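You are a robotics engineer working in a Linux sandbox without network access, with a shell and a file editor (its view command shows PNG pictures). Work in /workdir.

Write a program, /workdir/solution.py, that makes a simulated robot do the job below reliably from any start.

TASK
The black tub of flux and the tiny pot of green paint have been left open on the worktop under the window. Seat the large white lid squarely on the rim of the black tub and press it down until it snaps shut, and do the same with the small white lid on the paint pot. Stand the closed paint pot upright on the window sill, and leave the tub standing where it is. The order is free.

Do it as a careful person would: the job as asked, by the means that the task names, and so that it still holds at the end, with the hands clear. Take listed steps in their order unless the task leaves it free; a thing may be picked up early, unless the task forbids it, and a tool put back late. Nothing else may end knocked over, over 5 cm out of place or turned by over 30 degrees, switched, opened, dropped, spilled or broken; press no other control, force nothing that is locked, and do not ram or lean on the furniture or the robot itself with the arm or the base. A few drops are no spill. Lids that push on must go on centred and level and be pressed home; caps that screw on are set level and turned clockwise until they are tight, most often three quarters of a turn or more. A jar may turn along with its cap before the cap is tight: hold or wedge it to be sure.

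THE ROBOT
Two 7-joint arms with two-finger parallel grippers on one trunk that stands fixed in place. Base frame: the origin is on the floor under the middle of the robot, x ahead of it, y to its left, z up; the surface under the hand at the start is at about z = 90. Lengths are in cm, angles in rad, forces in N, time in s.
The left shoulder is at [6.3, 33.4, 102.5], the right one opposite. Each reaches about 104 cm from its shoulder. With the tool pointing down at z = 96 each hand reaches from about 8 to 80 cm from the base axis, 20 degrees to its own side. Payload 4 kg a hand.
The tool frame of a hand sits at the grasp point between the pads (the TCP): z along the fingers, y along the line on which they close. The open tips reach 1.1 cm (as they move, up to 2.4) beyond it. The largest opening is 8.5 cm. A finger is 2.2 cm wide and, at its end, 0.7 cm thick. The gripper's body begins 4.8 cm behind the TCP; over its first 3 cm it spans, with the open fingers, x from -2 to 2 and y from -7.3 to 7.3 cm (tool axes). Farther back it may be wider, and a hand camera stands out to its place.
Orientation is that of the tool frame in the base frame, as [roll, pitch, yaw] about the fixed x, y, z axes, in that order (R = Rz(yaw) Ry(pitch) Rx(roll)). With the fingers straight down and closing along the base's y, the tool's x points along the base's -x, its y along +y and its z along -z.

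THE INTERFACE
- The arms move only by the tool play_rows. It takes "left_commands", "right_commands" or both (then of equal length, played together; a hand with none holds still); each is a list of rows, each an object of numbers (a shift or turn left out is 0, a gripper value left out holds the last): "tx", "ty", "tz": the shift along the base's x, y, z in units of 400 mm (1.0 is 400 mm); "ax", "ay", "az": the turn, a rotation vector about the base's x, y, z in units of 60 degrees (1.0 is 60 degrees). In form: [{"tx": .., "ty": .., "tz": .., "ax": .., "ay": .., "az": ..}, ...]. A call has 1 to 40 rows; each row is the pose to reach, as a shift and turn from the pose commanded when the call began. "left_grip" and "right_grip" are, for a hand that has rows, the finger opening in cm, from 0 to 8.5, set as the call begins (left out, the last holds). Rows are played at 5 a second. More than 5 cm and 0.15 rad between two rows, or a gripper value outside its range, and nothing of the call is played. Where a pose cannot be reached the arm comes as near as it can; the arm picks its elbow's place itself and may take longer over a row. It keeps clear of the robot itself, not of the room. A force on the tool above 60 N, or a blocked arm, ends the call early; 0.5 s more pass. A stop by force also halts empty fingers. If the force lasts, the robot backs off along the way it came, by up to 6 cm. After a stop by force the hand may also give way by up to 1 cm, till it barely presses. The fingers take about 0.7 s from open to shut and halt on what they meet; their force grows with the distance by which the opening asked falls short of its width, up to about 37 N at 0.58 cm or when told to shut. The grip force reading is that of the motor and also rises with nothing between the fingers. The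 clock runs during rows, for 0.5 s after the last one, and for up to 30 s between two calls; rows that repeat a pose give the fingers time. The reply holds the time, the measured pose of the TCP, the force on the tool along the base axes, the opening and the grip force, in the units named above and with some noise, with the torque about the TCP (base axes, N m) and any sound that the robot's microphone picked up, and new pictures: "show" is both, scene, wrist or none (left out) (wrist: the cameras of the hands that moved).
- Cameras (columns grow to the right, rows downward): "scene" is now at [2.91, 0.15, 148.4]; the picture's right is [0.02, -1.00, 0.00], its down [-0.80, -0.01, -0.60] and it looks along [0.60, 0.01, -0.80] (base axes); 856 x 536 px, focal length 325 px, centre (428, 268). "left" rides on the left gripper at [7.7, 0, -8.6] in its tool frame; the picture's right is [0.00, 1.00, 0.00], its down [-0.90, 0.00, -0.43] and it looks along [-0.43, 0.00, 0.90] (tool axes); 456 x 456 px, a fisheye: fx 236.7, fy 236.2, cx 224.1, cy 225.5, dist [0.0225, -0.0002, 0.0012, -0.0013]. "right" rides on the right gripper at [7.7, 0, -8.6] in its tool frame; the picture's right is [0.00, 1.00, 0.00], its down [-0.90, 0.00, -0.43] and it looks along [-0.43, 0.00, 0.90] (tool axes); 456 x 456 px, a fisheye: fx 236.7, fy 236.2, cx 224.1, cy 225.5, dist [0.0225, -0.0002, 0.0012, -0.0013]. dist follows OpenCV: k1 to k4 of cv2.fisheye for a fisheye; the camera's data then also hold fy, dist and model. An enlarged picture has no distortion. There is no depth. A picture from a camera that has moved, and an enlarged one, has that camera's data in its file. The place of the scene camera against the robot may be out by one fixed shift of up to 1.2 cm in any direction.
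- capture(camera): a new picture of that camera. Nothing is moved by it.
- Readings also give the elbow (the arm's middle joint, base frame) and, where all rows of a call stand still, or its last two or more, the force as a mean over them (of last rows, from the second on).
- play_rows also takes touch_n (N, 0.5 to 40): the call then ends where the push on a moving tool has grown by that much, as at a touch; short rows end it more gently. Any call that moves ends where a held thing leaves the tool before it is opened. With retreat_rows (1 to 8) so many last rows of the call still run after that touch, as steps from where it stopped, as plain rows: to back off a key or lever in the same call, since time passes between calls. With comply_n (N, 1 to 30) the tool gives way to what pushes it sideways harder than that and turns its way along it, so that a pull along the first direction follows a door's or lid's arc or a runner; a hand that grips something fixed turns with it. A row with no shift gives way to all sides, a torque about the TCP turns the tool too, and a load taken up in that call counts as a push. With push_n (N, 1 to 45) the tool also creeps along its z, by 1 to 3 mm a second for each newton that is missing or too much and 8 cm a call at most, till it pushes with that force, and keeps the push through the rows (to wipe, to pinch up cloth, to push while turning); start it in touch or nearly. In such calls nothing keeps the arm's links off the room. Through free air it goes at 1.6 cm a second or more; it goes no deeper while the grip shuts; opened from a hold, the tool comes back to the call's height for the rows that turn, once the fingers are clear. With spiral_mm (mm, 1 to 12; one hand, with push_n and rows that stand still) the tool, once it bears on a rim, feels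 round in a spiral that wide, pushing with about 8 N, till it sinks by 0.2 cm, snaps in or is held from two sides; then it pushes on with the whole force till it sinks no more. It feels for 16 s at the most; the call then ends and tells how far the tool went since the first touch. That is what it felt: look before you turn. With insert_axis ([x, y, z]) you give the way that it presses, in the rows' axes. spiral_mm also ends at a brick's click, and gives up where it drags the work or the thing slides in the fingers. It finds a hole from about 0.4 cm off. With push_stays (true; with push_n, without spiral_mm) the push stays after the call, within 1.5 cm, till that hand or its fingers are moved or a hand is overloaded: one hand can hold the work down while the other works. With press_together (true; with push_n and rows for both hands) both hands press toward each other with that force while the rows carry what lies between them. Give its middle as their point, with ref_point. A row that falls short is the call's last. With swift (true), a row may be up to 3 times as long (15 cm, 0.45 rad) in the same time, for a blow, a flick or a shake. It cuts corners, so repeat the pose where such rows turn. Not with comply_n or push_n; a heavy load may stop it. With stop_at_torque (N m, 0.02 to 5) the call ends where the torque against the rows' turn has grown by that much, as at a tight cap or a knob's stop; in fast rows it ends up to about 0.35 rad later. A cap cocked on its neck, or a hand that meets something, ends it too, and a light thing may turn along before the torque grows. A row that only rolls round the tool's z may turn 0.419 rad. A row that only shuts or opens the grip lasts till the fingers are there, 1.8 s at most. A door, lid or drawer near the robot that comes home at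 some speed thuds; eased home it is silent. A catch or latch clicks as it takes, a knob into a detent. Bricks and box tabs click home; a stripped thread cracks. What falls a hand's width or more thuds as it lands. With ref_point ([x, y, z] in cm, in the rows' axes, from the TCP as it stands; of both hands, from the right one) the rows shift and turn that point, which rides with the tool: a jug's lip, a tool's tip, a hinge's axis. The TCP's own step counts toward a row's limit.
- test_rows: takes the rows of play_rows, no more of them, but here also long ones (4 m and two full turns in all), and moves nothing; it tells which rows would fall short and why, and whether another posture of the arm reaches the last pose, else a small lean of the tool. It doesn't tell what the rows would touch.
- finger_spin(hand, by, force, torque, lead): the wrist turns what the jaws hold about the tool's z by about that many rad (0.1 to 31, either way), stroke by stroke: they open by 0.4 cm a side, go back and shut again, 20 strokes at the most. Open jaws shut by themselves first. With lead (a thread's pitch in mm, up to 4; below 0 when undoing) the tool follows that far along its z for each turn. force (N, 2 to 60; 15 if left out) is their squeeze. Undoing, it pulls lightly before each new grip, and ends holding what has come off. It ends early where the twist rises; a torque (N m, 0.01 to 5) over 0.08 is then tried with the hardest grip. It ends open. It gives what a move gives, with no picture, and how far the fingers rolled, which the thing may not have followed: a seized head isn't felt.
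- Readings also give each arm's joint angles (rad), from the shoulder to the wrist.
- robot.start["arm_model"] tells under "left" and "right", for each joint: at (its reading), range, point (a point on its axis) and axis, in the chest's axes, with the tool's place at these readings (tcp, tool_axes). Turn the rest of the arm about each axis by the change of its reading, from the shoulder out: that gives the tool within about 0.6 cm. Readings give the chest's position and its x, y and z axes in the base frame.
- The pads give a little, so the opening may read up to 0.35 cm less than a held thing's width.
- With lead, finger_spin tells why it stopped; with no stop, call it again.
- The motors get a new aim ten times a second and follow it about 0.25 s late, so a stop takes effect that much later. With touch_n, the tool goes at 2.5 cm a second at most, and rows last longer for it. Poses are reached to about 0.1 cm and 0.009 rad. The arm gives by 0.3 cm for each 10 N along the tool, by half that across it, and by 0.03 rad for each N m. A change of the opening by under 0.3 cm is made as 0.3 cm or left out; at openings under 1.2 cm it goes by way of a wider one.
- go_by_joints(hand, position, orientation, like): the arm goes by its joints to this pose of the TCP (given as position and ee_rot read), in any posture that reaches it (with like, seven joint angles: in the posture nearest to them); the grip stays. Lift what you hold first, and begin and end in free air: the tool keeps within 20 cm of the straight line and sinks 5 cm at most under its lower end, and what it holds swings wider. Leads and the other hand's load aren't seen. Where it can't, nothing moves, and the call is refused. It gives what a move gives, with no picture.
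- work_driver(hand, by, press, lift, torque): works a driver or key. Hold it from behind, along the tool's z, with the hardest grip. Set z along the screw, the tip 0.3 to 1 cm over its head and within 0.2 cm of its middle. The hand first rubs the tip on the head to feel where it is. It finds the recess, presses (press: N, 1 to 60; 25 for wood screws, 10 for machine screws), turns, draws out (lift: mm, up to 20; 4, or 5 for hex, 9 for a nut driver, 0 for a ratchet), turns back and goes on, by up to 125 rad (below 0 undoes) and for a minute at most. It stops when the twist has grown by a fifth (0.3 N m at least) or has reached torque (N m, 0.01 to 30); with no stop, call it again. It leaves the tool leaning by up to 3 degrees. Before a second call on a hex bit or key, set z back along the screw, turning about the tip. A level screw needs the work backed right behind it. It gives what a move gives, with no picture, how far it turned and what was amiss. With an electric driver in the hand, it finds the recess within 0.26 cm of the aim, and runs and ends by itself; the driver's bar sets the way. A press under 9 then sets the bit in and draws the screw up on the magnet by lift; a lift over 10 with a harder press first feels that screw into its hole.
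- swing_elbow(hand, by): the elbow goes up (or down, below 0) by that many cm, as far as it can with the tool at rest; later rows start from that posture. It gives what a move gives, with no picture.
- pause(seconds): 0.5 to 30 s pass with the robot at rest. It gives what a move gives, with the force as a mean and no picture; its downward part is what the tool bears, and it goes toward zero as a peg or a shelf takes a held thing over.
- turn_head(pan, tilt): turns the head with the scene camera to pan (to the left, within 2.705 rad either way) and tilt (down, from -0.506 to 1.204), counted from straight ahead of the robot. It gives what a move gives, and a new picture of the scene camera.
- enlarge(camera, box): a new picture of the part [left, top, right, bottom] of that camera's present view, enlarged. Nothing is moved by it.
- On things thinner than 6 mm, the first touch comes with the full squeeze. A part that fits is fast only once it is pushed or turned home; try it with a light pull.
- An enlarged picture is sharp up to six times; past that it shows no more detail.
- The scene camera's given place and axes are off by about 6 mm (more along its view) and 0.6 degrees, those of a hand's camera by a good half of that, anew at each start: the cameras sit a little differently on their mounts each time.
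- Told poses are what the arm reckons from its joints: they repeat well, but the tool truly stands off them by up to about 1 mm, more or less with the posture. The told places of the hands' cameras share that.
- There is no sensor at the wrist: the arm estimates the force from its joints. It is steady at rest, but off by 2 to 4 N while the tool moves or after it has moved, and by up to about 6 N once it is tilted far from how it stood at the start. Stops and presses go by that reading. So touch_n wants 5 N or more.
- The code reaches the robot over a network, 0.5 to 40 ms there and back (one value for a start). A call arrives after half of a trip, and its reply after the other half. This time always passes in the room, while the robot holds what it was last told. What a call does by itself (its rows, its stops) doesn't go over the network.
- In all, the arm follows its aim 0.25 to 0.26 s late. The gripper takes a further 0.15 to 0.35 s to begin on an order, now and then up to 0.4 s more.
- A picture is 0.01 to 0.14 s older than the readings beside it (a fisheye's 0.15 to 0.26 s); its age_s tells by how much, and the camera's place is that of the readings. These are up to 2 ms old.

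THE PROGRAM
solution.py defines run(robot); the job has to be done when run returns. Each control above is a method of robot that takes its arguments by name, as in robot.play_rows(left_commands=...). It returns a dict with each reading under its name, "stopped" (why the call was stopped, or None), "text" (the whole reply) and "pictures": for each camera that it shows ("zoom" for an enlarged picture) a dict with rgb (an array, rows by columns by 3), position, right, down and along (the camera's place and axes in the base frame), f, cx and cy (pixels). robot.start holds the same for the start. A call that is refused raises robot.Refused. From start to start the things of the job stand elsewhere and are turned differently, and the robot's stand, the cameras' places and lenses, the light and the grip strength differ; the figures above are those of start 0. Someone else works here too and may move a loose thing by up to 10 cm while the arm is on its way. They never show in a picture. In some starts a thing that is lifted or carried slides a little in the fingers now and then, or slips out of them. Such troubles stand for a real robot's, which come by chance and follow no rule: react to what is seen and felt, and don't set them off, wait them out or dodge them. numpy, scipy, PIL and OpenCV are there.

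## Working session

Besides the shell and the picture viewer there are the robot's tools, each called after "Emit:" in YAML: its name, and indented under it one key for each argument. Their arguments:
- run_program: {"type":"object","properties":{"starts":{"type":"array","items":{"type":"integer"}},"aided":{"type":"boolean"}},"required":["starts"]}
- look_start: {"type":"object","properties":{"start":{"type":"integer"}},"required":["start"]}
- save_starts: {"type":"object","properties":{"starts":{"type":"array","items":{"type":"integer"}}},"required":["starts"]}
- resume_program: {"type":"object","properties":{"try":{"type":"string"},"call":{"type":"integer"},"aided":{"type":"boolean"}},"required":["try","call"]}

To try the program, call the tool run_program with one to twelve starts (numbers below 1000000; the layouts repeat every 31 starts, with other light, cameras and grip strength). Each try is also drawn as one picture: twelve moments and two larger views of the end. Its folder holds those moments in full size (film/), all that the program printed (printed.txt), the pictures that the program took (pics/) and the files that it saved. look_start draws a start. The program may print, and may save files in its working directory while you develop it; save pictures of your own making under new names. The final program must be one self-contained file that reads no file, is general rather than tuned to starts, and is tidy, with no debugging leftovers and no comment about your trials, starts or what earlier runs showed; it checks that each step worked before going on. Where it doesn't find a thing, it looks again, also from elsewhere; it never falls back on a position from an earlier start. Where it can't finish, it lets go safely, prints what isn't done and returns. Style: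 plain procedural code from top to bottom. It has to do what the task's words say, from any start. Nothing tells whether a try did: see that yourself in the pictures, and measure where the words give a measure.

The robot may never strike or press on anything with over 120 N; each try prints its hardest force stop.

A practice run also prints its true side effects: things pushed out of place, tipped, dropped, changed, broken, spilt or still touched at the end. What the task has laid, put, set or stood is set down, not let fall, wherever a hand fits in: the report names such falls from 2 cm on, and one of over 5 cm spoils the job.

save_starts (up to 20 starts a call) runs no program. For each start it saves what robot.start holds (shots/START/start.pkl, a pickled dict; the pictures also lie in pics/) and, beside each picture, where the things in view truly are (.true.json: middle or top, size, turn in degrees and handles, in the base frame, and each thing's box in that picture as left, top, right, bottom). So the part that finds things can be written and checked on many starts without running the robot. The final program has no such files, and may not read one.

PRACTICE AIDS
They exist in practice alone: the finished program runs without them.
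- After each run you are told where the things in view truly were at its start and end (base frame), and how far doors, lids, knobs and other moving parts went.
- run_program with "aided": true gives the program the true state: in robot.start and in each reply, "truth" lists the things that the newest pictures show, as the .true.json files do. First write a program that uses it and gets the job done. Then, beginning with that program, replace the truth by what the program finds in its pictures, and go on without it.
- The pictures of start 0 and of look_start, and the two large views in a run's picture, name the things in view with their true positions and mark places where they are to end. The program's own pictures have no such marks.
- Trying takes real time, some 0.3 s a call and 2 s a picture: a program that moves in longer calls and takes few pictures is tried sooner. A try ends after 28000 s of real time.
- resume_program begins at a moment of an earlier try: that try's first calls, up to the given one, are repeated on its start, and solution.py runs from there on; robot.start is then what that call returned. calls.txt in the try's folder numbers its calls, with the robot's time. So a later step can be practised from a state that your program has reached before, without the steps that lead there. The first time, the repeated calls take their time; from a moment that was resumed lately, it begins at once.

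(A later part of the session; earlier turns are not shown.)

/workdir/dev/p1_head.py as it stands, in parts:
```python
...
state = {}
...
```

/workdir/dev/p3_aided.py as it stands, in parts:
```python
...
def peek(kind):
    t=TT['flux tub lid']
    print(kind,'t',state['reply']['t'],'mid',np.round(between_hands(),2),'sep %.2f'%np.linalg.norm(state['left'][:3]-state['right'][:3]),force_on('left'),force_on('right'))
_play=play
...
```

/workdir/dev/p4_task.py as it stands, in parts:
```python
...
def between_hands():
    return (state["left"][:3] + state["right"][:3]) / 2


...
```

Emit:
run_program:
  starts: [0,1,8,17]
  aided: true

```text
start 0: the program crashed; ended at 132 s after 99 calls; force stops 0; side effects: none; picture: runs/016_start0/film.png
truly, at the start (base frame, cm): flux tub middle [41.7, -14.1, 95.6], turned 125.0 degrees; paint tester pot middle [66.9, -28.5, 92.6], turned 8.0 degrees; garden window sill top [83.0, -7.5, 99.6], turned -90.0 degrees; flux tub lid middle [46.0, 15.0, 90.6], turned -90.0 degrees; paint tester pot lid middle [46.0, -32.0, 90.6], turned -90.0 degrees
truly, at the end (base frame, cm): flux tub middle [41.7, -14.1, 95.6], turned 125.0 degrees; paint tester pot middle [81.6, -29.6, 102.2], turned 7.0 degrees; flux tub lid middle [46.0, 15.0, 90.6], turned -90.0 degrees; stubby screwdriver middle [79.5, 13.0, 101.2], turned -85.0 degrees; wipes box middle [82.8, 39.0, 107.1], turned -90.0 degrees; mug middle [34.4, 56.7, 94.5], turned 110.0 degrees; crumpled rag middle [84.1, 41.8, 117.4]; crumpled rag middle [87.4, 24.1, 103.8]
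touched small lid at 95.53 right 5 5 [-0.4  1.2  0.9]
  t 81.1 ['heard: snap'] [ 67.8 -28.5  97.9   4.3   5.4   0.1] [0.103, 0.73, 0.066, 1.007, -0.042, 1.312, 0.028]
pressed small lid 19 [-5.2  0.7 18.4] True
pot closed True
pot away True
pinch plan (0.0, 0, 20)
Traceback (most recent call last):
  File "solution.py", line 722, in run
    try: _run(robot)
         ~~~~^^^^^^^
  File "solution.py", line 619, in run
    print("tub closed", close("tub"))
                        ~~~~~^^^^^^^
  File "solution.py", line 590, in close
    put_on_large_lid() if jar == "tub" else put_on_small_lid()
    ~~~~~~~~~~~~~~~~^^
  File "solution.py", line 484, in put_on_large_lid
    travel(hand, poses(1.2, 5.0)[hand])
    ~~~~~~^^^^^^^^^^^^^^^^^^^^^^^^^^^^^
  File "solution.py", line 247, in travel
    if not is_at(hand, corner) and np.abs(corner - goal).max() > 0.5 and not move({hand: corner}, step):
                                                                             ~~~~^^^^^^^^^^^^^^^^^^^^^^
  File "solution.py", line 130, in move
    if play(rows, **options)["stopped"]:
       ~~~~^^^^^^^^^^^^^^^^^
  File "solution.py", line 712, in play
    r=_play(rows,**o); upd(r)
                       ~~~^^^
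  File "solution.py", line 630, in upd
    if o and 'centre' in t and t['name'] not in (TRUE['large lid'],TRUE['small lid']) and np.linalg.norm(np.subtract(o['centre'],t['centre']))>0.25 and t['foot_top_z'][0]<90.1: print('   TRUTH MOVED',t['name'],o['centre'],t['centre'],t['tilt'],'t',r['t'])
                                                                                                                                                        ~^^^^^^^^^^^^^^
KeyError: 'foot_top_z'

start 1: the program crashed; ended at 162 s after 123 calls; force stops 0; side effects: none; picture: runs/016_start1/film.png
truly, at the start (base frame, cm): flux tub middle [61.6, -4.4, 95.6], turned 144.0 degrees; paint tester pot middle [75.7, -6.8, 92.6], turned 106.0 degrees; garden window sill top [88.0, -7.5, 99.6], turned -90.0 degrees; flux tub lid middle [51.0, 15.0, 90.6], turned -90.0 degrees; paint tester pot lid middle [51.0, -32.0, 90.6], turned -90.0 degrees
truly, at the end (base frame, cm): flux tub middle [61.6, -4.4, 95.6], turned 144.0 degrees; paint tester pot middle [86.5, -29.5, 102.2], turned 73.0 degrees; flux tub lid middle [51.0, 15.0, 90.6], turned -90.0 degrees; stubby screwdriver middle [84.5, 13.0, 101.2], turned -85.0 degrees; wipes box middle [87.8, 39.0, 107.1], turned -90.0 degrees; mug middle [39.4, 56.7, 94.5], turned 110.0 degrees; crumpled rag middle [89.1, 41.8, 117.4]; crumpled rag middle [92.4, 24.1, 103.8]
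  t 60.2 ['stopped in row 7 (right hand): the held thing left the tool; the commanded pose is now the measured one'] [ 60.7 -21.2 100.9  18.7  17.8   6.1] [0.08, 0.414, -0.152, 1.518, 0.03, 0.888, 0.101]
Trying again: the right hand was stopped: stopped in row 7 (right hand): the held thing left the tool; the commanded pose is now the measured one
ELSEWHERE small lid [ 60.9 -21.1  91.2] [ 57.8 -24.3  91.2] tilt 0
touched small lid at 95.5 right 21 20 [-0.9 -1.7  1.8]
  t 108.4 ['heard: snap'] [76.  -6.7 98.  20.7 19.6  7.7] [0.314, 0.885, -0.119, 0.768, 0.101, 1.126, -0.038]
pressed small lid 22 [-4.8 -2.3 21.3] True
pot closed True
pot away True
pinch plan (0.0, 0, 20)
Traceback (most recent call last):
  File "solution.py", line 722, in run
    try: _run(robot)
         ~~~~^^^^^^^
  File "solution.py", line 619, in run
    print("tub closed", close("tub"))
                        ~~~~~^^^^^^^
  File "solution.py", line 590, in close
    put_on_large_lid() if jar == "tub" else put_on_small_lid()
    ~~~~~~~~~~~~~~~~^^
  File "solution.py", line 484, in put_on_large_lid
    travel(hand, poses(1.2, 5.0)[hand])
    ~~~~~~^^^^^^^^^^^^^^^^^^^^^^^^^^^^^
  File "solution.py", line 247, in travel
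    if not is_at(hand, corner) and np.abs(corner - goal).max() > 0.5 and not move({hand: corner}, step):
                                                                             ~~~~^^^^^^^^^^^^^^^^^^^^^^
  File "solution.py", line 130, in move
    if play(rows, **options)["stopped"]:
       ~~~~^^^^^^^^^^^^^^^^^
  File "solution.py", line 712, in play
    r=_play(rows,**o); upd(r)
                       ~~~^^^
  File "solution.py", line 630, in upd
    if o and 'centre' in t and t['name'] not in (TRUE['large lid'],TRUE['small lid']) and np.linalg.norm(np.subtract(o['centre'],t['centre']))>0.25 and t['foot_top_z'][0]<90.1: print('   TRUTH MOVED',t['name'],o['centre'],t['centre'],t['tilt'],'t',r['t'])
                                                                                                                                                        ~^^^^^^^^^^^^^^
KeyError: 'foot_top_z'

start 8: the program crashed; ended at 18 s after 4 calls; force stops 0; side effects: none; picture: runs/016_start8/film.png
truly, at the start (base frame, cm): flux tub middle [78.5, 16.2, 95.6], turned 66.0 degrees; paint tester pot middle [76.6, -2.6, 92.6], turned 93.0 degrees; garden window sill top [93.0, -2.5, 99.6], turned -90.0 degrees; flux tub lid middle [56.0, 20.0, 90.6], turned -90.0 degrees; paint tester pot lid middle [56.0, -27.0, 90.6], turned -90.0 degrees
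truly, at the end (base frame, cm): flux tub middle [78.5, 16.2, 95.6], turned 66.0 degrees; paint tester pot middle [76.6, -2.6, 92.6], turned 93.0 degrees; garden window sill top [93.0, -2.5, 99.6], turned -90.0 degrees; stubby screwdriver middle [89.5, 18.0, 101.2], turned -85.0 degrees; mug middle [44.4, 61.7, 94.5], turned 110.0 degrees; flux tub lid middle [56.0, 20.0, 90.6], turned -90.0 degrees; crumpled rag middle [97.4, 29.1, 103.8]; wipes box middle [92.8, 44.0, 107.1], turned -90.0 degrees; crumpled rag middle [94.1, 46.8, 117.4]
Traceback (most recent call last):
  File "solution.py", line 722, in run
    try: _run(robot)
         ~~~~^^^^^^^
  File "solution.py", line 615, in run
    find("tub")
    ~~~~^^^^^^^
  File "solution.py", line 678, in find
    pic=go_look(top,max(115.5-top[2],19))
  File "solution.py", line 668, in go_look
    travel('right',view_pose(top,leaning(az,tilt),distance))
    ~~~~~~^^^^^^^^^^^^^^^^^^^^^^^^^^^^^^^^^^^^^^^^^^^^^^^^^^
  File "solution.py", line 247, in travel
    if not is_at(hand, corner) and np.abs(corner - goal).max() > 0.5 and not move({hand: corner}, step):
                                                                             ~~~~^^^^^^^^^^^^^^^^^^^^^^
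  File "solution.py", line 130, in move
    if play(rows, **options)["stopped"]:
       ~~~~^^^^^^^^^^^^^^^^^
  File "solution.py", line 712, in play
    r=_play(rows,**o); upd(r)
                       ~~~^^^
  File "solution.py", line 630, in upd
    if o and 'centre' in t and t['name'] not in (TRUE['large lid'],TRUE['small lid']) and np.linalg.norm(np.subtract(o['centre'],t['centre']))>0.25 and t['foot_top_z'][0]<90.1: print('   TRUTH MOVED',t['name'],o['centre'],t['centre'],t['tilt'],'t',r['t'])
                                                                                                                                                        ~^^^^^^^^^^^^^^
KeyError: 'foot_top_z'

start 17: the program crashed; ended at 140 s after 100 calls; force stops 0; side effects: none; picture: runs/016_start17/film.png
truly, at the start (base frame, cm): flux tub middle [53.4, 5.9, 95.6], turned -2.0 degrees; paint tester pot middle [65.8, -13.4, 92.6], turned -164.0 degrees; garden window sill top [88.0, -2.5, 99.6], turned -90.0 degrees; paint tester pot lid middle [51.0, -27.0, 90.6], turned -90.0 degrees; flux tub lid middle [51.0, 20.0, 90.6], turned -90.0 degrees
truly, at the end (base frame, cm): flux tub middle [53.4, 5.9, 95.6], turned -2.0 degrees; paint tester pot middle [86.5, -24.6, 102.2], turned -177.0 degrees; garden window sill top [88.0, -2.5, 99.6], turned -90.0 degrees; flux tub lid middle [51.0, 20.0, 90.6], turned -90.0 degrees; stubby screwdriver middle [84.5, 18.0, 101.2], turned -85.0 degrees; wipes box middle [87.8, 44.0, 107.1], turned -90.0 degrees; mug middle [39.4, 61.7, 94.5], turned 110.0 degrees; crumpled rag middle [89.1, 46.8, 117.4]; crumpled rag middle [92.3, 29.1, 103.8]
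touched small lid at 95.57 right 18 5 [-1.7 -1.7  3.1]
  t 83.7 ['heard: snap'] [ 66.7 -13.2  97.9  18.4   5.1   2. ] [0.232, 0.792, -0.195, 0.899, 0.141, 1.363, -0.065]
pressed small lid 22 [-4.2 -2.7 21.1] True
pot closed True
pot away True
pinch plan (47.78397919515997, -10, 40)
Traceback (most recent call last):
  File "solution.py", line 722, in run
    try: _run(robot)
         ~~~~^^^^^^^
  File "solution.py", line 619, in run
    print("tub closed", close("tub"))
                        ~~~~~^^^^^^^
  File "solution.py", line 590, in close
    put_on_large_lid() if jar == "tub" else put_on_small_lid()
    ~~~~~~~~~~~~~~~~^^
  File "solution.py", line 484, in put_on_large_lid
    travel(hand, poses(1.2, 5.0)[hand])
    ~~~~~~^^^^^^^^^^^^^^^^^^^^^^^^^^^^^
  File "solution.py", line 247, in travel
    if not is_at(hand, corner) and np.abs(corner - goal).max() > 0.5 and not move({hand: corner}, step):
                                                                             ~~~~^^^^^^^^^^^^^^^^^^^^^^
  File "solution.py", line 130, in move
    if play(rows, **options)["stopped"]:
       ~~~~^^^^^^^^^^^^^^^^^
  File "solution.py", line 712, in play
    r=_play(rows,**o); upd(r)
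                       ~~~^^^
  File "solution.py", line 630, in upd
    if o and 'centre' in t and t['name'] not in (TRUE['large lid'],TRUE['small lid']) and np.linalg.norm(np.subtract(o['centre'],t['centre']))>0.25 and t['foot_top_z'][0]<90.1: print('   TRUTH MOVED',t['name'],o['centre'],t['centre'],t['tilt'],'t',r['t'])
                                                                                                                                                        ~^^^^^^^^^^^^^^
KeyError: 'foot_top_z'
```

```bash
cd /workdir; sed -i "s/t\['foot_top_z'\]\[0\]<90.1/t.get('foot_top_z',[99])[0]<90.1/" dev/p3_aided.py; cat dev/p1_head.py dev/p2_motion.py dev/p4_task.py dev/p3_aided.py > solution.py; python3 -c "import solution"; grep -c "get('foot_top_z'" solution.py
```

```text
1
```

Emit:
run_program:
  starts: [0,8,17,26,9,21]
  aided: true

```text
start 0: the program crashed; ended at 57 s after 41 calls; force stops 0; side effects: tester lid is still touched; picture: runs/017_start0/film.png
truly, at the start (base frame, cm): flux tub middle [41.7, -14.1, 95.6], turned 125.0 degrees; paint tester pot middle [66.9, -28.5, 92.6], turned 8.0 degrees; garden window sill top [83.0, -7.5, 99.6], turned -90.0 degrees; flux tub lid middle [46.0, 15.0, 90.6], turned -90.0 degrees; paint tester pot lid middle [46.0, -32.0, 90.6], turned -90.0 degrees
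truly, at the end (base frame, cm): flux tub middle [41.7, -14.1, 95.6], turned 125.0 degrees; paint tester pot middle [66.9, -28.5, 92.6], turned 8.0 degrees; garden window sill top [83.0, -7.5, 99.6], turned -90.0 degrees; paint tester pot lid middle [60.9, -29.0, 97.7], turned -87.0 degrees; mug middle [34.4, 56.7, 94.5], turned 110.0 degrees; masking tape middle [82.8, -46.0, 101.9], turned -90.0 degrees
Traceback (most recent call last):
  File "solution.py", line 722, in run
    try: _run(robot)
         ~~~~^^^^^^^
  File "solution.py", line 617, in run
    print("pot closed", close("pot"))
                        ~~~~~^^^^^^^
  File "solution.py", line 590, in close
    put_on_large_lid() if jar == "tub" else put_on_small_lid()
                                            ~~~~~~~~~~~~~~~~^^
  File "solution.py", line 383, in put_on_small_lid
    slide({"right": seat + 2.0 * UP - held_top(in_hand)}, rest=2)
                                      ~~~~~~~~^^^^^^^^^
  File "solution.py", line 340, in held_top
    seen = measure("small lid", expected, held=True) if is_holding() else None
           ~~~~~~~^^^^^^^^^^^^^^^^^^^^^^^^^^^^^^^^^^
  File "solution.py", line 660, in measure
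    if np.linalg.norm(t-near)>0.2 or TT[TRUE[name]]['tilt']: print('measure',name,'held' if held else '',t,'tilt',TT[TRUE[name]]['tilt'],'near',np.round(near,2),'t',r['t'])
                                                                                                                                                                     ~^^^^^
KeyError: 't'

start 8: the program ran to its end; ended at 257 s after 185 calls; force stops 0; side effects: none; picture: runs/017_start8/film.png
truly, at the start (base frame, cm): flux tub middle [78.5, 16.2, 95.6], turned 66.0 degrees; paint tester pot middle [76.6, -2.6, 92.6], turned 93.0 degrees; garden window sill top [93.0, -2.5, 99.6], turned -90.0 degrees; flux tub lid middle [56.0, 20.0, 90.6], turned -90.0 degrees; paint tester pot lid middle [56.0, -27.0, 90.6], turned -90.0 degrees
truly, at the end (base frame, cm): flux tub middle [78.3, 16.1, 95.6], turned 64.0 degrees; paint tester pot middle [91.6, -24.5, 102.2], turned 75.0 degrees; garden window sill top [93.0, -2.5, 99.6], turned -90.0 degrees; mug middle [44.4, 61.7, 94.5], turned 110.0 degrees
  t 59.3 ['stopped in row 4 (right hand): the held thing left the tool; the commanded pose is now the measured one'] [ 59.6 -21.  100.8  11.7  24.    4.5] [-0.023, 0.356, -0.344, 1.665, 0.232, 0.724, -0.211]
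Trying again: the right hand was stopped: stopped in row 4 (right hand): the held thing left the tool; the commanded pose is now the measured one
ELSEWHERE small lid [ 60.1 -21.   91.2] [ 57.4 -25.3  91.2] tilt 0
  t 80.7 ['stopped in row 3 (right hand): the held thing left the tool; the commanded pose is now the measured one'] [ 56.9 -25.4 100.9   9.1  24.9   4. ] [-0.12, 0.267, -0.33, 1.789, 0.157, 0.663, -0.124]
Trying again: the right hand was stopped: stopped in row 3 (right hand): the held thing left the tool; the commanded pose is now the measured one
touched small lid at 95.57 right 24 25 [1.  0.7 0.9]
  t 126.2 ['heard: snap'] [76.6 -2.6 98.  23.4 23.9 10.4] [0.297, 0.89, -0.302, 0.817, 0.29, 1.009, -0.127]
pressed small lid 19 [-4.5 -2.2 18.2] True
pot closed True
pot away True
pinch plan (46.82019601835873, 0, 45)
hover t 182.5 mid [55.5  20.01 97.38] sep 16.02 [ 1.  -0.1 -0.1] [2.4 1.  1.3]
pinched t 194.6 mid [55.57 19.87 92.38] sep 13.56 [ 0.2 11.1  1.2] [  1.6 -13.    3.1]
leg t 198.5 mid [55.57 19.95 93.7 ] sep 13.54 [ 1.2 11.8  0.9] [  2.6 -13.   -0.9]
leg t 200.8 mid [ 55.68  20.05 106.8 ] sep 13.50 [ 0.1 15.1  0.6] [  2.8 -16.4   0.4]
leg t 203.0 mid [ 66.81  18.15 106.87] sep 13.52 [ 1.1 12.1  1.7] [  3.7 -12.1   0.7]
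leg t 207.3 mid [ 78.16  16.28 106.87] sep 13.51 [ 0.8 13.2  0.8] [  2.2 -10.9   0. ]
leg t 209.9 mid [ 78.    16.18 104.07] sep 13.50 [ 1.7 12.1 -1. ] [  2.6 -12.3   0.5]
leg t 211.0 mid [ 78.1   16.23 104.14] sep 13.49 [ 0.1 12.2 -1.1] [  2.4 -12.2   0. ]
leg t 213.1 mid [ 78.08  16.2  102.86] sep 13.47 [ 1.5 12.1  2.5] [  2.8 -12.6   1.8]
   TRUTH MOVED flux tub [78.7, 16.1, 95.6] [78.3, 16.1, 95.6] 0 t 214.4
touched large lid at 101.52 left -14 25 [ 0.2 -0.5  0.9]
  t 249.9 ['heard: snap'] [ 3.99e+01 -4.40e+01  1.16e+02 -1.00e-01  2.03e+01 -1.00e-01] [-0.244, -0.141, 0.164, 1.682, -0.12, 1.278, 0.428]
pressed large lid 22 [-4.8  0.  21.8] True
tub closed True

start 17: the program crashed; ended at 106 s after 80 calls; force stops 0; side effects: tester lid is still touched; picture: runs/017_start17/film.png
truly, at the start (base frame, cm): flux tub middle [53.4, 5.9, 95.6], turned -2.0 degrees; paint tester pot middle [65.8, -13.4, 92.6], turned -164.0 degrees; garden window sill top [88.0, -2.5, 99.6], turned -90.0 degrees; paint tester pot lid middle [51.0, -27.0, 90.6], turned -90.0 degrees; flux tub lid middle [51.0, 20.0, 90.6], turned -90.0 degrees
truly, at the end (base frame, cm): flux tub middle [53.4, 5.9, 95.6], turned -2.0 degrees; paint tester pot middle [76.0, -24.5, 104.8], turned -177.0 degrees; garden window sill top [88.0, -2.5, 99.6], turned -90.0 degrees; paint tester pot lid middle [76.0, -24.5, 107.1], turned -92.0 degrees; masking tape middle [87.8, -41.0, 101.9], turned -90.0 degrees; mug middle [39.4, 61.7, 94.5], turned 110.0 degrees; flux tub lid middle [51.0, 20.0, 90.6], turned -90.0 degrees; stubby screwdriver middle [84.5, 18.0, 101.2], turned -85.0 degrees
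touched small lid at 95.58 right 19 5 [-1.6 -1.7  2.9]
  t 84.3 ['heard: snap'] [ 66.6 -13.1  97.9  18.7   5.2   1.7] [0.251, 0.792, -0.155, 0.897, 0.117, 1.363, -0.049]
pressed small lid 22 [-4.7 -3.7 22.1] True
pot closed True
Traceback (most recent call last):
  File "solution.py", line 722, in run
    try: _run(robot)
         ~~~~^^^^^^^
  File "solution.py", line 618, in run
    print("pot away", put_pot_away())
                      ~~~~~~~~~~~~^^
  File "solution.py", line 599, in put_pot_away
    stand_pot_on_sill()
    ~~~~~~~~~~~~~~~~~^^
  File "solution.py", line 412, in stand_pot_on_sill
    slide({"right": spot + 2.5 * UP - held_top(in_hand)}, rest=2)
                                      ~~~~~~~~^^^^^^^^^
  File "solution.py", line 340, in held_top
    seen = measure("small lid", expected, held=True) if is_holding() else None
           ~~~~~~~^^^^^^^^^^^^^^^^^^^^^^^^^^^^^^^^^^
  File "solution.py", line 660, in measure
    if np.linalg.norm(t-near)>0.2 or TT[TRUE[name]]['tilt']: print('measure',name,'held' if held else '',t,'tilt',TT[TRUE[name]]['tilt'],'near',np.round(near,2),'t',r['t'])
                                                                                                                                                                     ~^^^^^
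KeyError: 't'

start 26: the program ran to its end; ended at 213 s after 150 calls; force stops 0; side effects: none; picture: runs/017_start26/film.png
truly, at the start (base frame, cm): flux tub middle [80.7, -6.2, 95.6], turned -52.0 degrees; paint tester pot middle [75.3, -26.4, 92.6], turned -70.0 degrees; garden window sill top [93.0, 2.5, 99.6], turned -90.0 degrees; paint tester pot lid middle [56.0, -22.0, 90.6], turned -90.0 degrees; flux tub lid middle [56.0, 25.0, 90.6], turned -90.0 degrees
truly, at the end (base frame, cm): flux tub middle [80.6, -6.1, 95.6], turned -53.0 degrees; paint tester pot middle [91.5, 8.5, 102.2], turned -49.0 degrees; garden window sill top [93.0, 2.5, 99.6], turned -90.0 degrees; mug middle [44.4, 66.7, 94.5], turned 110.0 degrees
touched small lid at 95.62 right 6 15 [-2.  -0.8  2.4]
  t 83.4 ['heard: snap'] [ 75.8 -26.4  98.1   5.7  15.3   1.4] [0.021, 0.829, -0.19, 0.855, 0.161, 1.201, -0.07]
pressed small lid 22 [-7.7 -1.6 22. ] True
pot closed True
pot away True
pinch plan (21.389590858520705, 0, 40)
hover t 142.8 mid [55.68 24.98 97.51] sep 15.99 [ 0.7 -0.1 -3.3] [-1.2 -0.8  0.8]
pinched t 154.9 mid [55.79 25.   92.54] sep 13.39 [ 1.3 11.5 -0.4] [ -2.4 -13.6   3. ]
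leg t 157.5 mid [55.76 24.97 93.96] sep 13.41 [ 0.9 11.6 -1.6] [ -2.  -13.3  -0.7]
leg t 159.8 mid [ 55.81  25.02 106.95] sep 13.41 [ 0.9 12.2 -2. ] [ -0.7 -14.3  -0.7]
leg t 164.3 mid [ 64.03  14.59 106.9 ] sep 13.41 [ 0.9 11.9 -1.9] [ -1.6 -12.6   0.4]
leg t 168.8 mid [ 72.32   4.3  107.  ] sep 13.33 [ 0.5 11.7 -2.4] [ -0.8 -13.7   0.1]
leg t 172.2 mid [ 80.54  -6.32 106.94] sep 13.30 [ 1.8 11.7 -1.3] [ -1.4 -12.5   1.4]
leg t 173.7 mid [ 80.45  -6.14 104.32] sep 13.29 [ 2.  11.7 -0.9] [ -0.8 -12.6   0.5]
leg t 174.8 mid [ 80.5   -6.23 104.34] sep 13.34 [ 2.  11.8 -1.2] [ -0.9 -12.6   0.4]
leg t 176.9 mid [ 80.52  -6.23 103.  ] sep 13.32 [ 1.1 12.9 -0.5] [ -1.  -12.    1.1]
   TRUTH MOVED flux tub [80.9, -6.2, 95.6] [80.6, -6.1, 95.6] 0 t 178.2
touched large lid at 101.61 right 20 35 [-0.7 -2.5  2.8]
  t 205.1 ['heard: snap'] [ 80.2  -6.2 104.   20.3  34.2  12.7] [0.318, 0.775, -0.058, 0.915, 0.047, 0.819, -0.014]
pressed large lid 19 [-5.  -4.3 18.4] True
tub closed True

start 9: the program ran to its end; ended at 209 s after 144 calls; force stops 0; side effects: none; picture: runs/017_start9/film.png
truly, at the start (base frame, cm): flux tub middle [44.8, 7.9, 95.6], turned 19.0 degrees; paint tester pot middle [63.9, -7.3, 92.6], turned -9.0 degrees; garden window sill top [88.0, 2.5, 99.6], turned -90.0 degrees; flux tub lid middle [51.0, 25.0, 90.6], turned -90.0 degrees; paint tester pot lid middle [51.0, -22.0, 90.6], turned -90.0 degrees
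truly, at the end (base frame, cm): flux tub middle [44.7, 8.0, 95.6], turned 19.0 degrees; paint tester pot middle [86.5, -19.5, 102.2], turned -23.0 degrees; garden window sill top [88.0, 2.5, 99.6], turned -90.0 degrees; mug middle [39.4, 66.7, 94.5], turned 110.0 degrees
touched small lid at 95.58 right 24 5 [ 0.1 -0.1  0.8]
  t 79.5 ['heard: snap'] [64.7 -7.  97.9 24.4  4.9  1.9] [0.335, 0.812, -0.209, 0.862, 0.162, 1.389, -0.072]
pressed small lid 13 [-1.9 -1.  12.7] True
pot closed True
pot away True
pinch plan (36.40798789150945, 30, 20)
hover t 134.5 mid [51.34 25.25 97.7 ] sep 15.82 [ 1.2 -0.3  0.4] [ 0.8 -0.2 -0.1]
pinched t 146.8 mid [51.48 24.98 92.72] sep 13.31 [-7.7 11.   2.9] [  5.1 -10.    1.2]
leg t 150.8 mid [51.37 25.12 94.04] sep 13.29 [-6.5  9.8 -1.2] [  6.5 -11.2  -1.6]
leg t 153.1 mid [ 51.39  25.24 107.2 ] sep 13.29 [-6.9 11.7 -1.6] [  8.5 -12.1  -0.7]
leg t 155.0 mid [ 48.31  16.71 107.1 ] sep 13.26 [-6.5 13.  -1.3] [  9.4 -12.   -0.1]
leg t 156.9 mid [ 45.1    8.07 107.2 ] sep 13.25 [-7.4 14.3 -1.2] [  9.6 -13.4  -0.6]
leg t 158.5 mid [ 45.11   8.12 104.46] sep 13.28 [-7.9 13.6 -0.1] [  9.4 -14.2  -1.1]
leg t 159.6 mid [ 45.16   8.16 104.5 ] sep 13.29 [-8.4 13.5  0.7] [  9.4 -14.4  -1.5]
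leg t 161.7 mid [ 45.22   8.06 103.15] sep 13.26 [-8.  12.9  1.2] [ 10.2 -13.6  -0.5]
   TRUTH MOVED flux tub [45.0, 7.9, 95.6] [44.7, 8.0, 95.6] 0 t 163.1
touched large lid at 101.59 left -33 5 [-0.3  0.   2.3]
  t 202.5 ['heard: snap'] [ 3.99e+01 -4.40e+01  1.16e+02 -1.00e-01  2.00e+01  2.00e-01] [-0.01, -0.152, 0.358, 1.682, -0.079, 1.278, 0.382]
pressed large lid 32 [-5.1  1.2 32. ] True
tub closed True

start 21: the program ran to its end; ended at 203 s after 143 calls; force stops 0; side effects: none; picture: runs/017_start21/film.png
truly, at the start (base frame, cm): flux tub middle [49.2, 4.4, 95.6], turned 97.0 degrees; paint tester pot middle [57.5, -22.9, 92.6], turned -127.0 degrees; garden window sill top [83.0, -2.5, 99.6], turned -90.0 degrees; paint tester pot lid middle [46.0, -27.0, 90.6], turned -90.0 degrees; flux tub lid middle [46.0, 20.0, 90.6], turned -90.0 degrees
truly, at the end (base frame, cm): flux tub middle [49.1, 4.4, 95.6], turned 97.0 degrees; paint tester pot middle [81.6, -24.5, 102.2], turned -133.0 degrees; garden window sill top [83.0, -2.5, 99.6], turned -90.0 degrees; mug middle [34.4, 61.7, 94.5], turned 110.0 degrees; crumpled rag middle [84.1, 46.8, 117.4]; wipes box middle [82.8, 44.0, 107.1], turned -90.0 degrees
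touched small lid at 95.49 right 11 5 [-1.6 -0.7  0.8]
  t 82.9 ['heard: snap'] [ 58.5 -22.8  97.8  11.3   5.5   1.1] [0.213, 0.518, 0.044, 1.391, -0.028, 1.136, 0.031]
pressed small lid 19 [-3.6 -2.  18.5] True
pot closed True
pot away True
pinch plan (28.27249381157319, -10, 25)
hover t 136.2 mid [46.15 19.98 97.7 ] sep 15.74 [ 0.4  0.8 -0.9] [ 0.5  0.  -2.7]
pinched t 146.2 mid [46.18 19.98 92.7 ] sep 13.30 [ 1.5 13.1 -1.1] [ -2.9 -10.9   2. ]
leg t 150.1 mid [46.22 19.95 94.09] sep 13.28 [ 1.  12.5 -1.1] [ -2.6 -12.5  -3.3]
leg t 152.4 mid [ 46.21  20.06 107.11] sep 13.19 [ 2.4 12.6 -0.9] [ -3.5 -14.4  -1.7]
leg t 154.3 mid [ 47.74  12.28 107.09] sep 13.25 [ 3.1 12.6 -1.1] [ -2.2 -11.6  -2.5]
leg t 156.2 mid [ 49.43   4.33 107.12] sep 13.20 [ 3.  13.1 -1.3] [ -1.8 -11.7  -2.3]
leg t 157.8 mid [ 49.33   4.34 104.44] sep 13.19 [ 2.3 12.7 -0.3] [ -2.1 -11.3   0.6]
leg t 160.0 mid [ 49.4   4.4 104.5] sep 13.16 [ 1.7 11.9 -0.7] [ -3.3 -13.3  -1.5]
leg t 162.3 mid [ 49.38   4.36 103.12] sep 13.21 [ 0.6 11.4  1.2] [ -4.2 -13.4   2.2]
touched large lid at 101.58 left -34 5 [-0.2  0.5  1.2]
  t 196.2 ['heard: snap'] [ 40.  -44.  116.    0.2  20.2   0. ] [0.225, -0.178, 0.536, 1.693, -0.019, 1.267, 0.326]
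pressed large lid 19 [-2.4  1.4 18.1] True
tub closed True
```

```bash
cd /workdir; python3 - <<'EOF'
p=open('dev/p3_aided.py').read()
p=p.replace("'t',r['t'])","'t',state['reply']['t'])")
p=p.replace("""    print(kind,'t',state['reply']['t'],'mid',np.round(between_hands(),2),""","""    if kind!='hover': print(kind,'t',state['reply']['t'],'lid',t['centre'],t['tilt'],'rel',np.round(t['centre']-between_hands(),2),""")
open('dev/p3_aided.py','w').write(p)
EOF
cat dev/p1_head.py dev/p2_motion.py dev/p4_task.py dev/p3_aided.py > solution.py; python3 -c "import solution"
```

```text
(no output)
```

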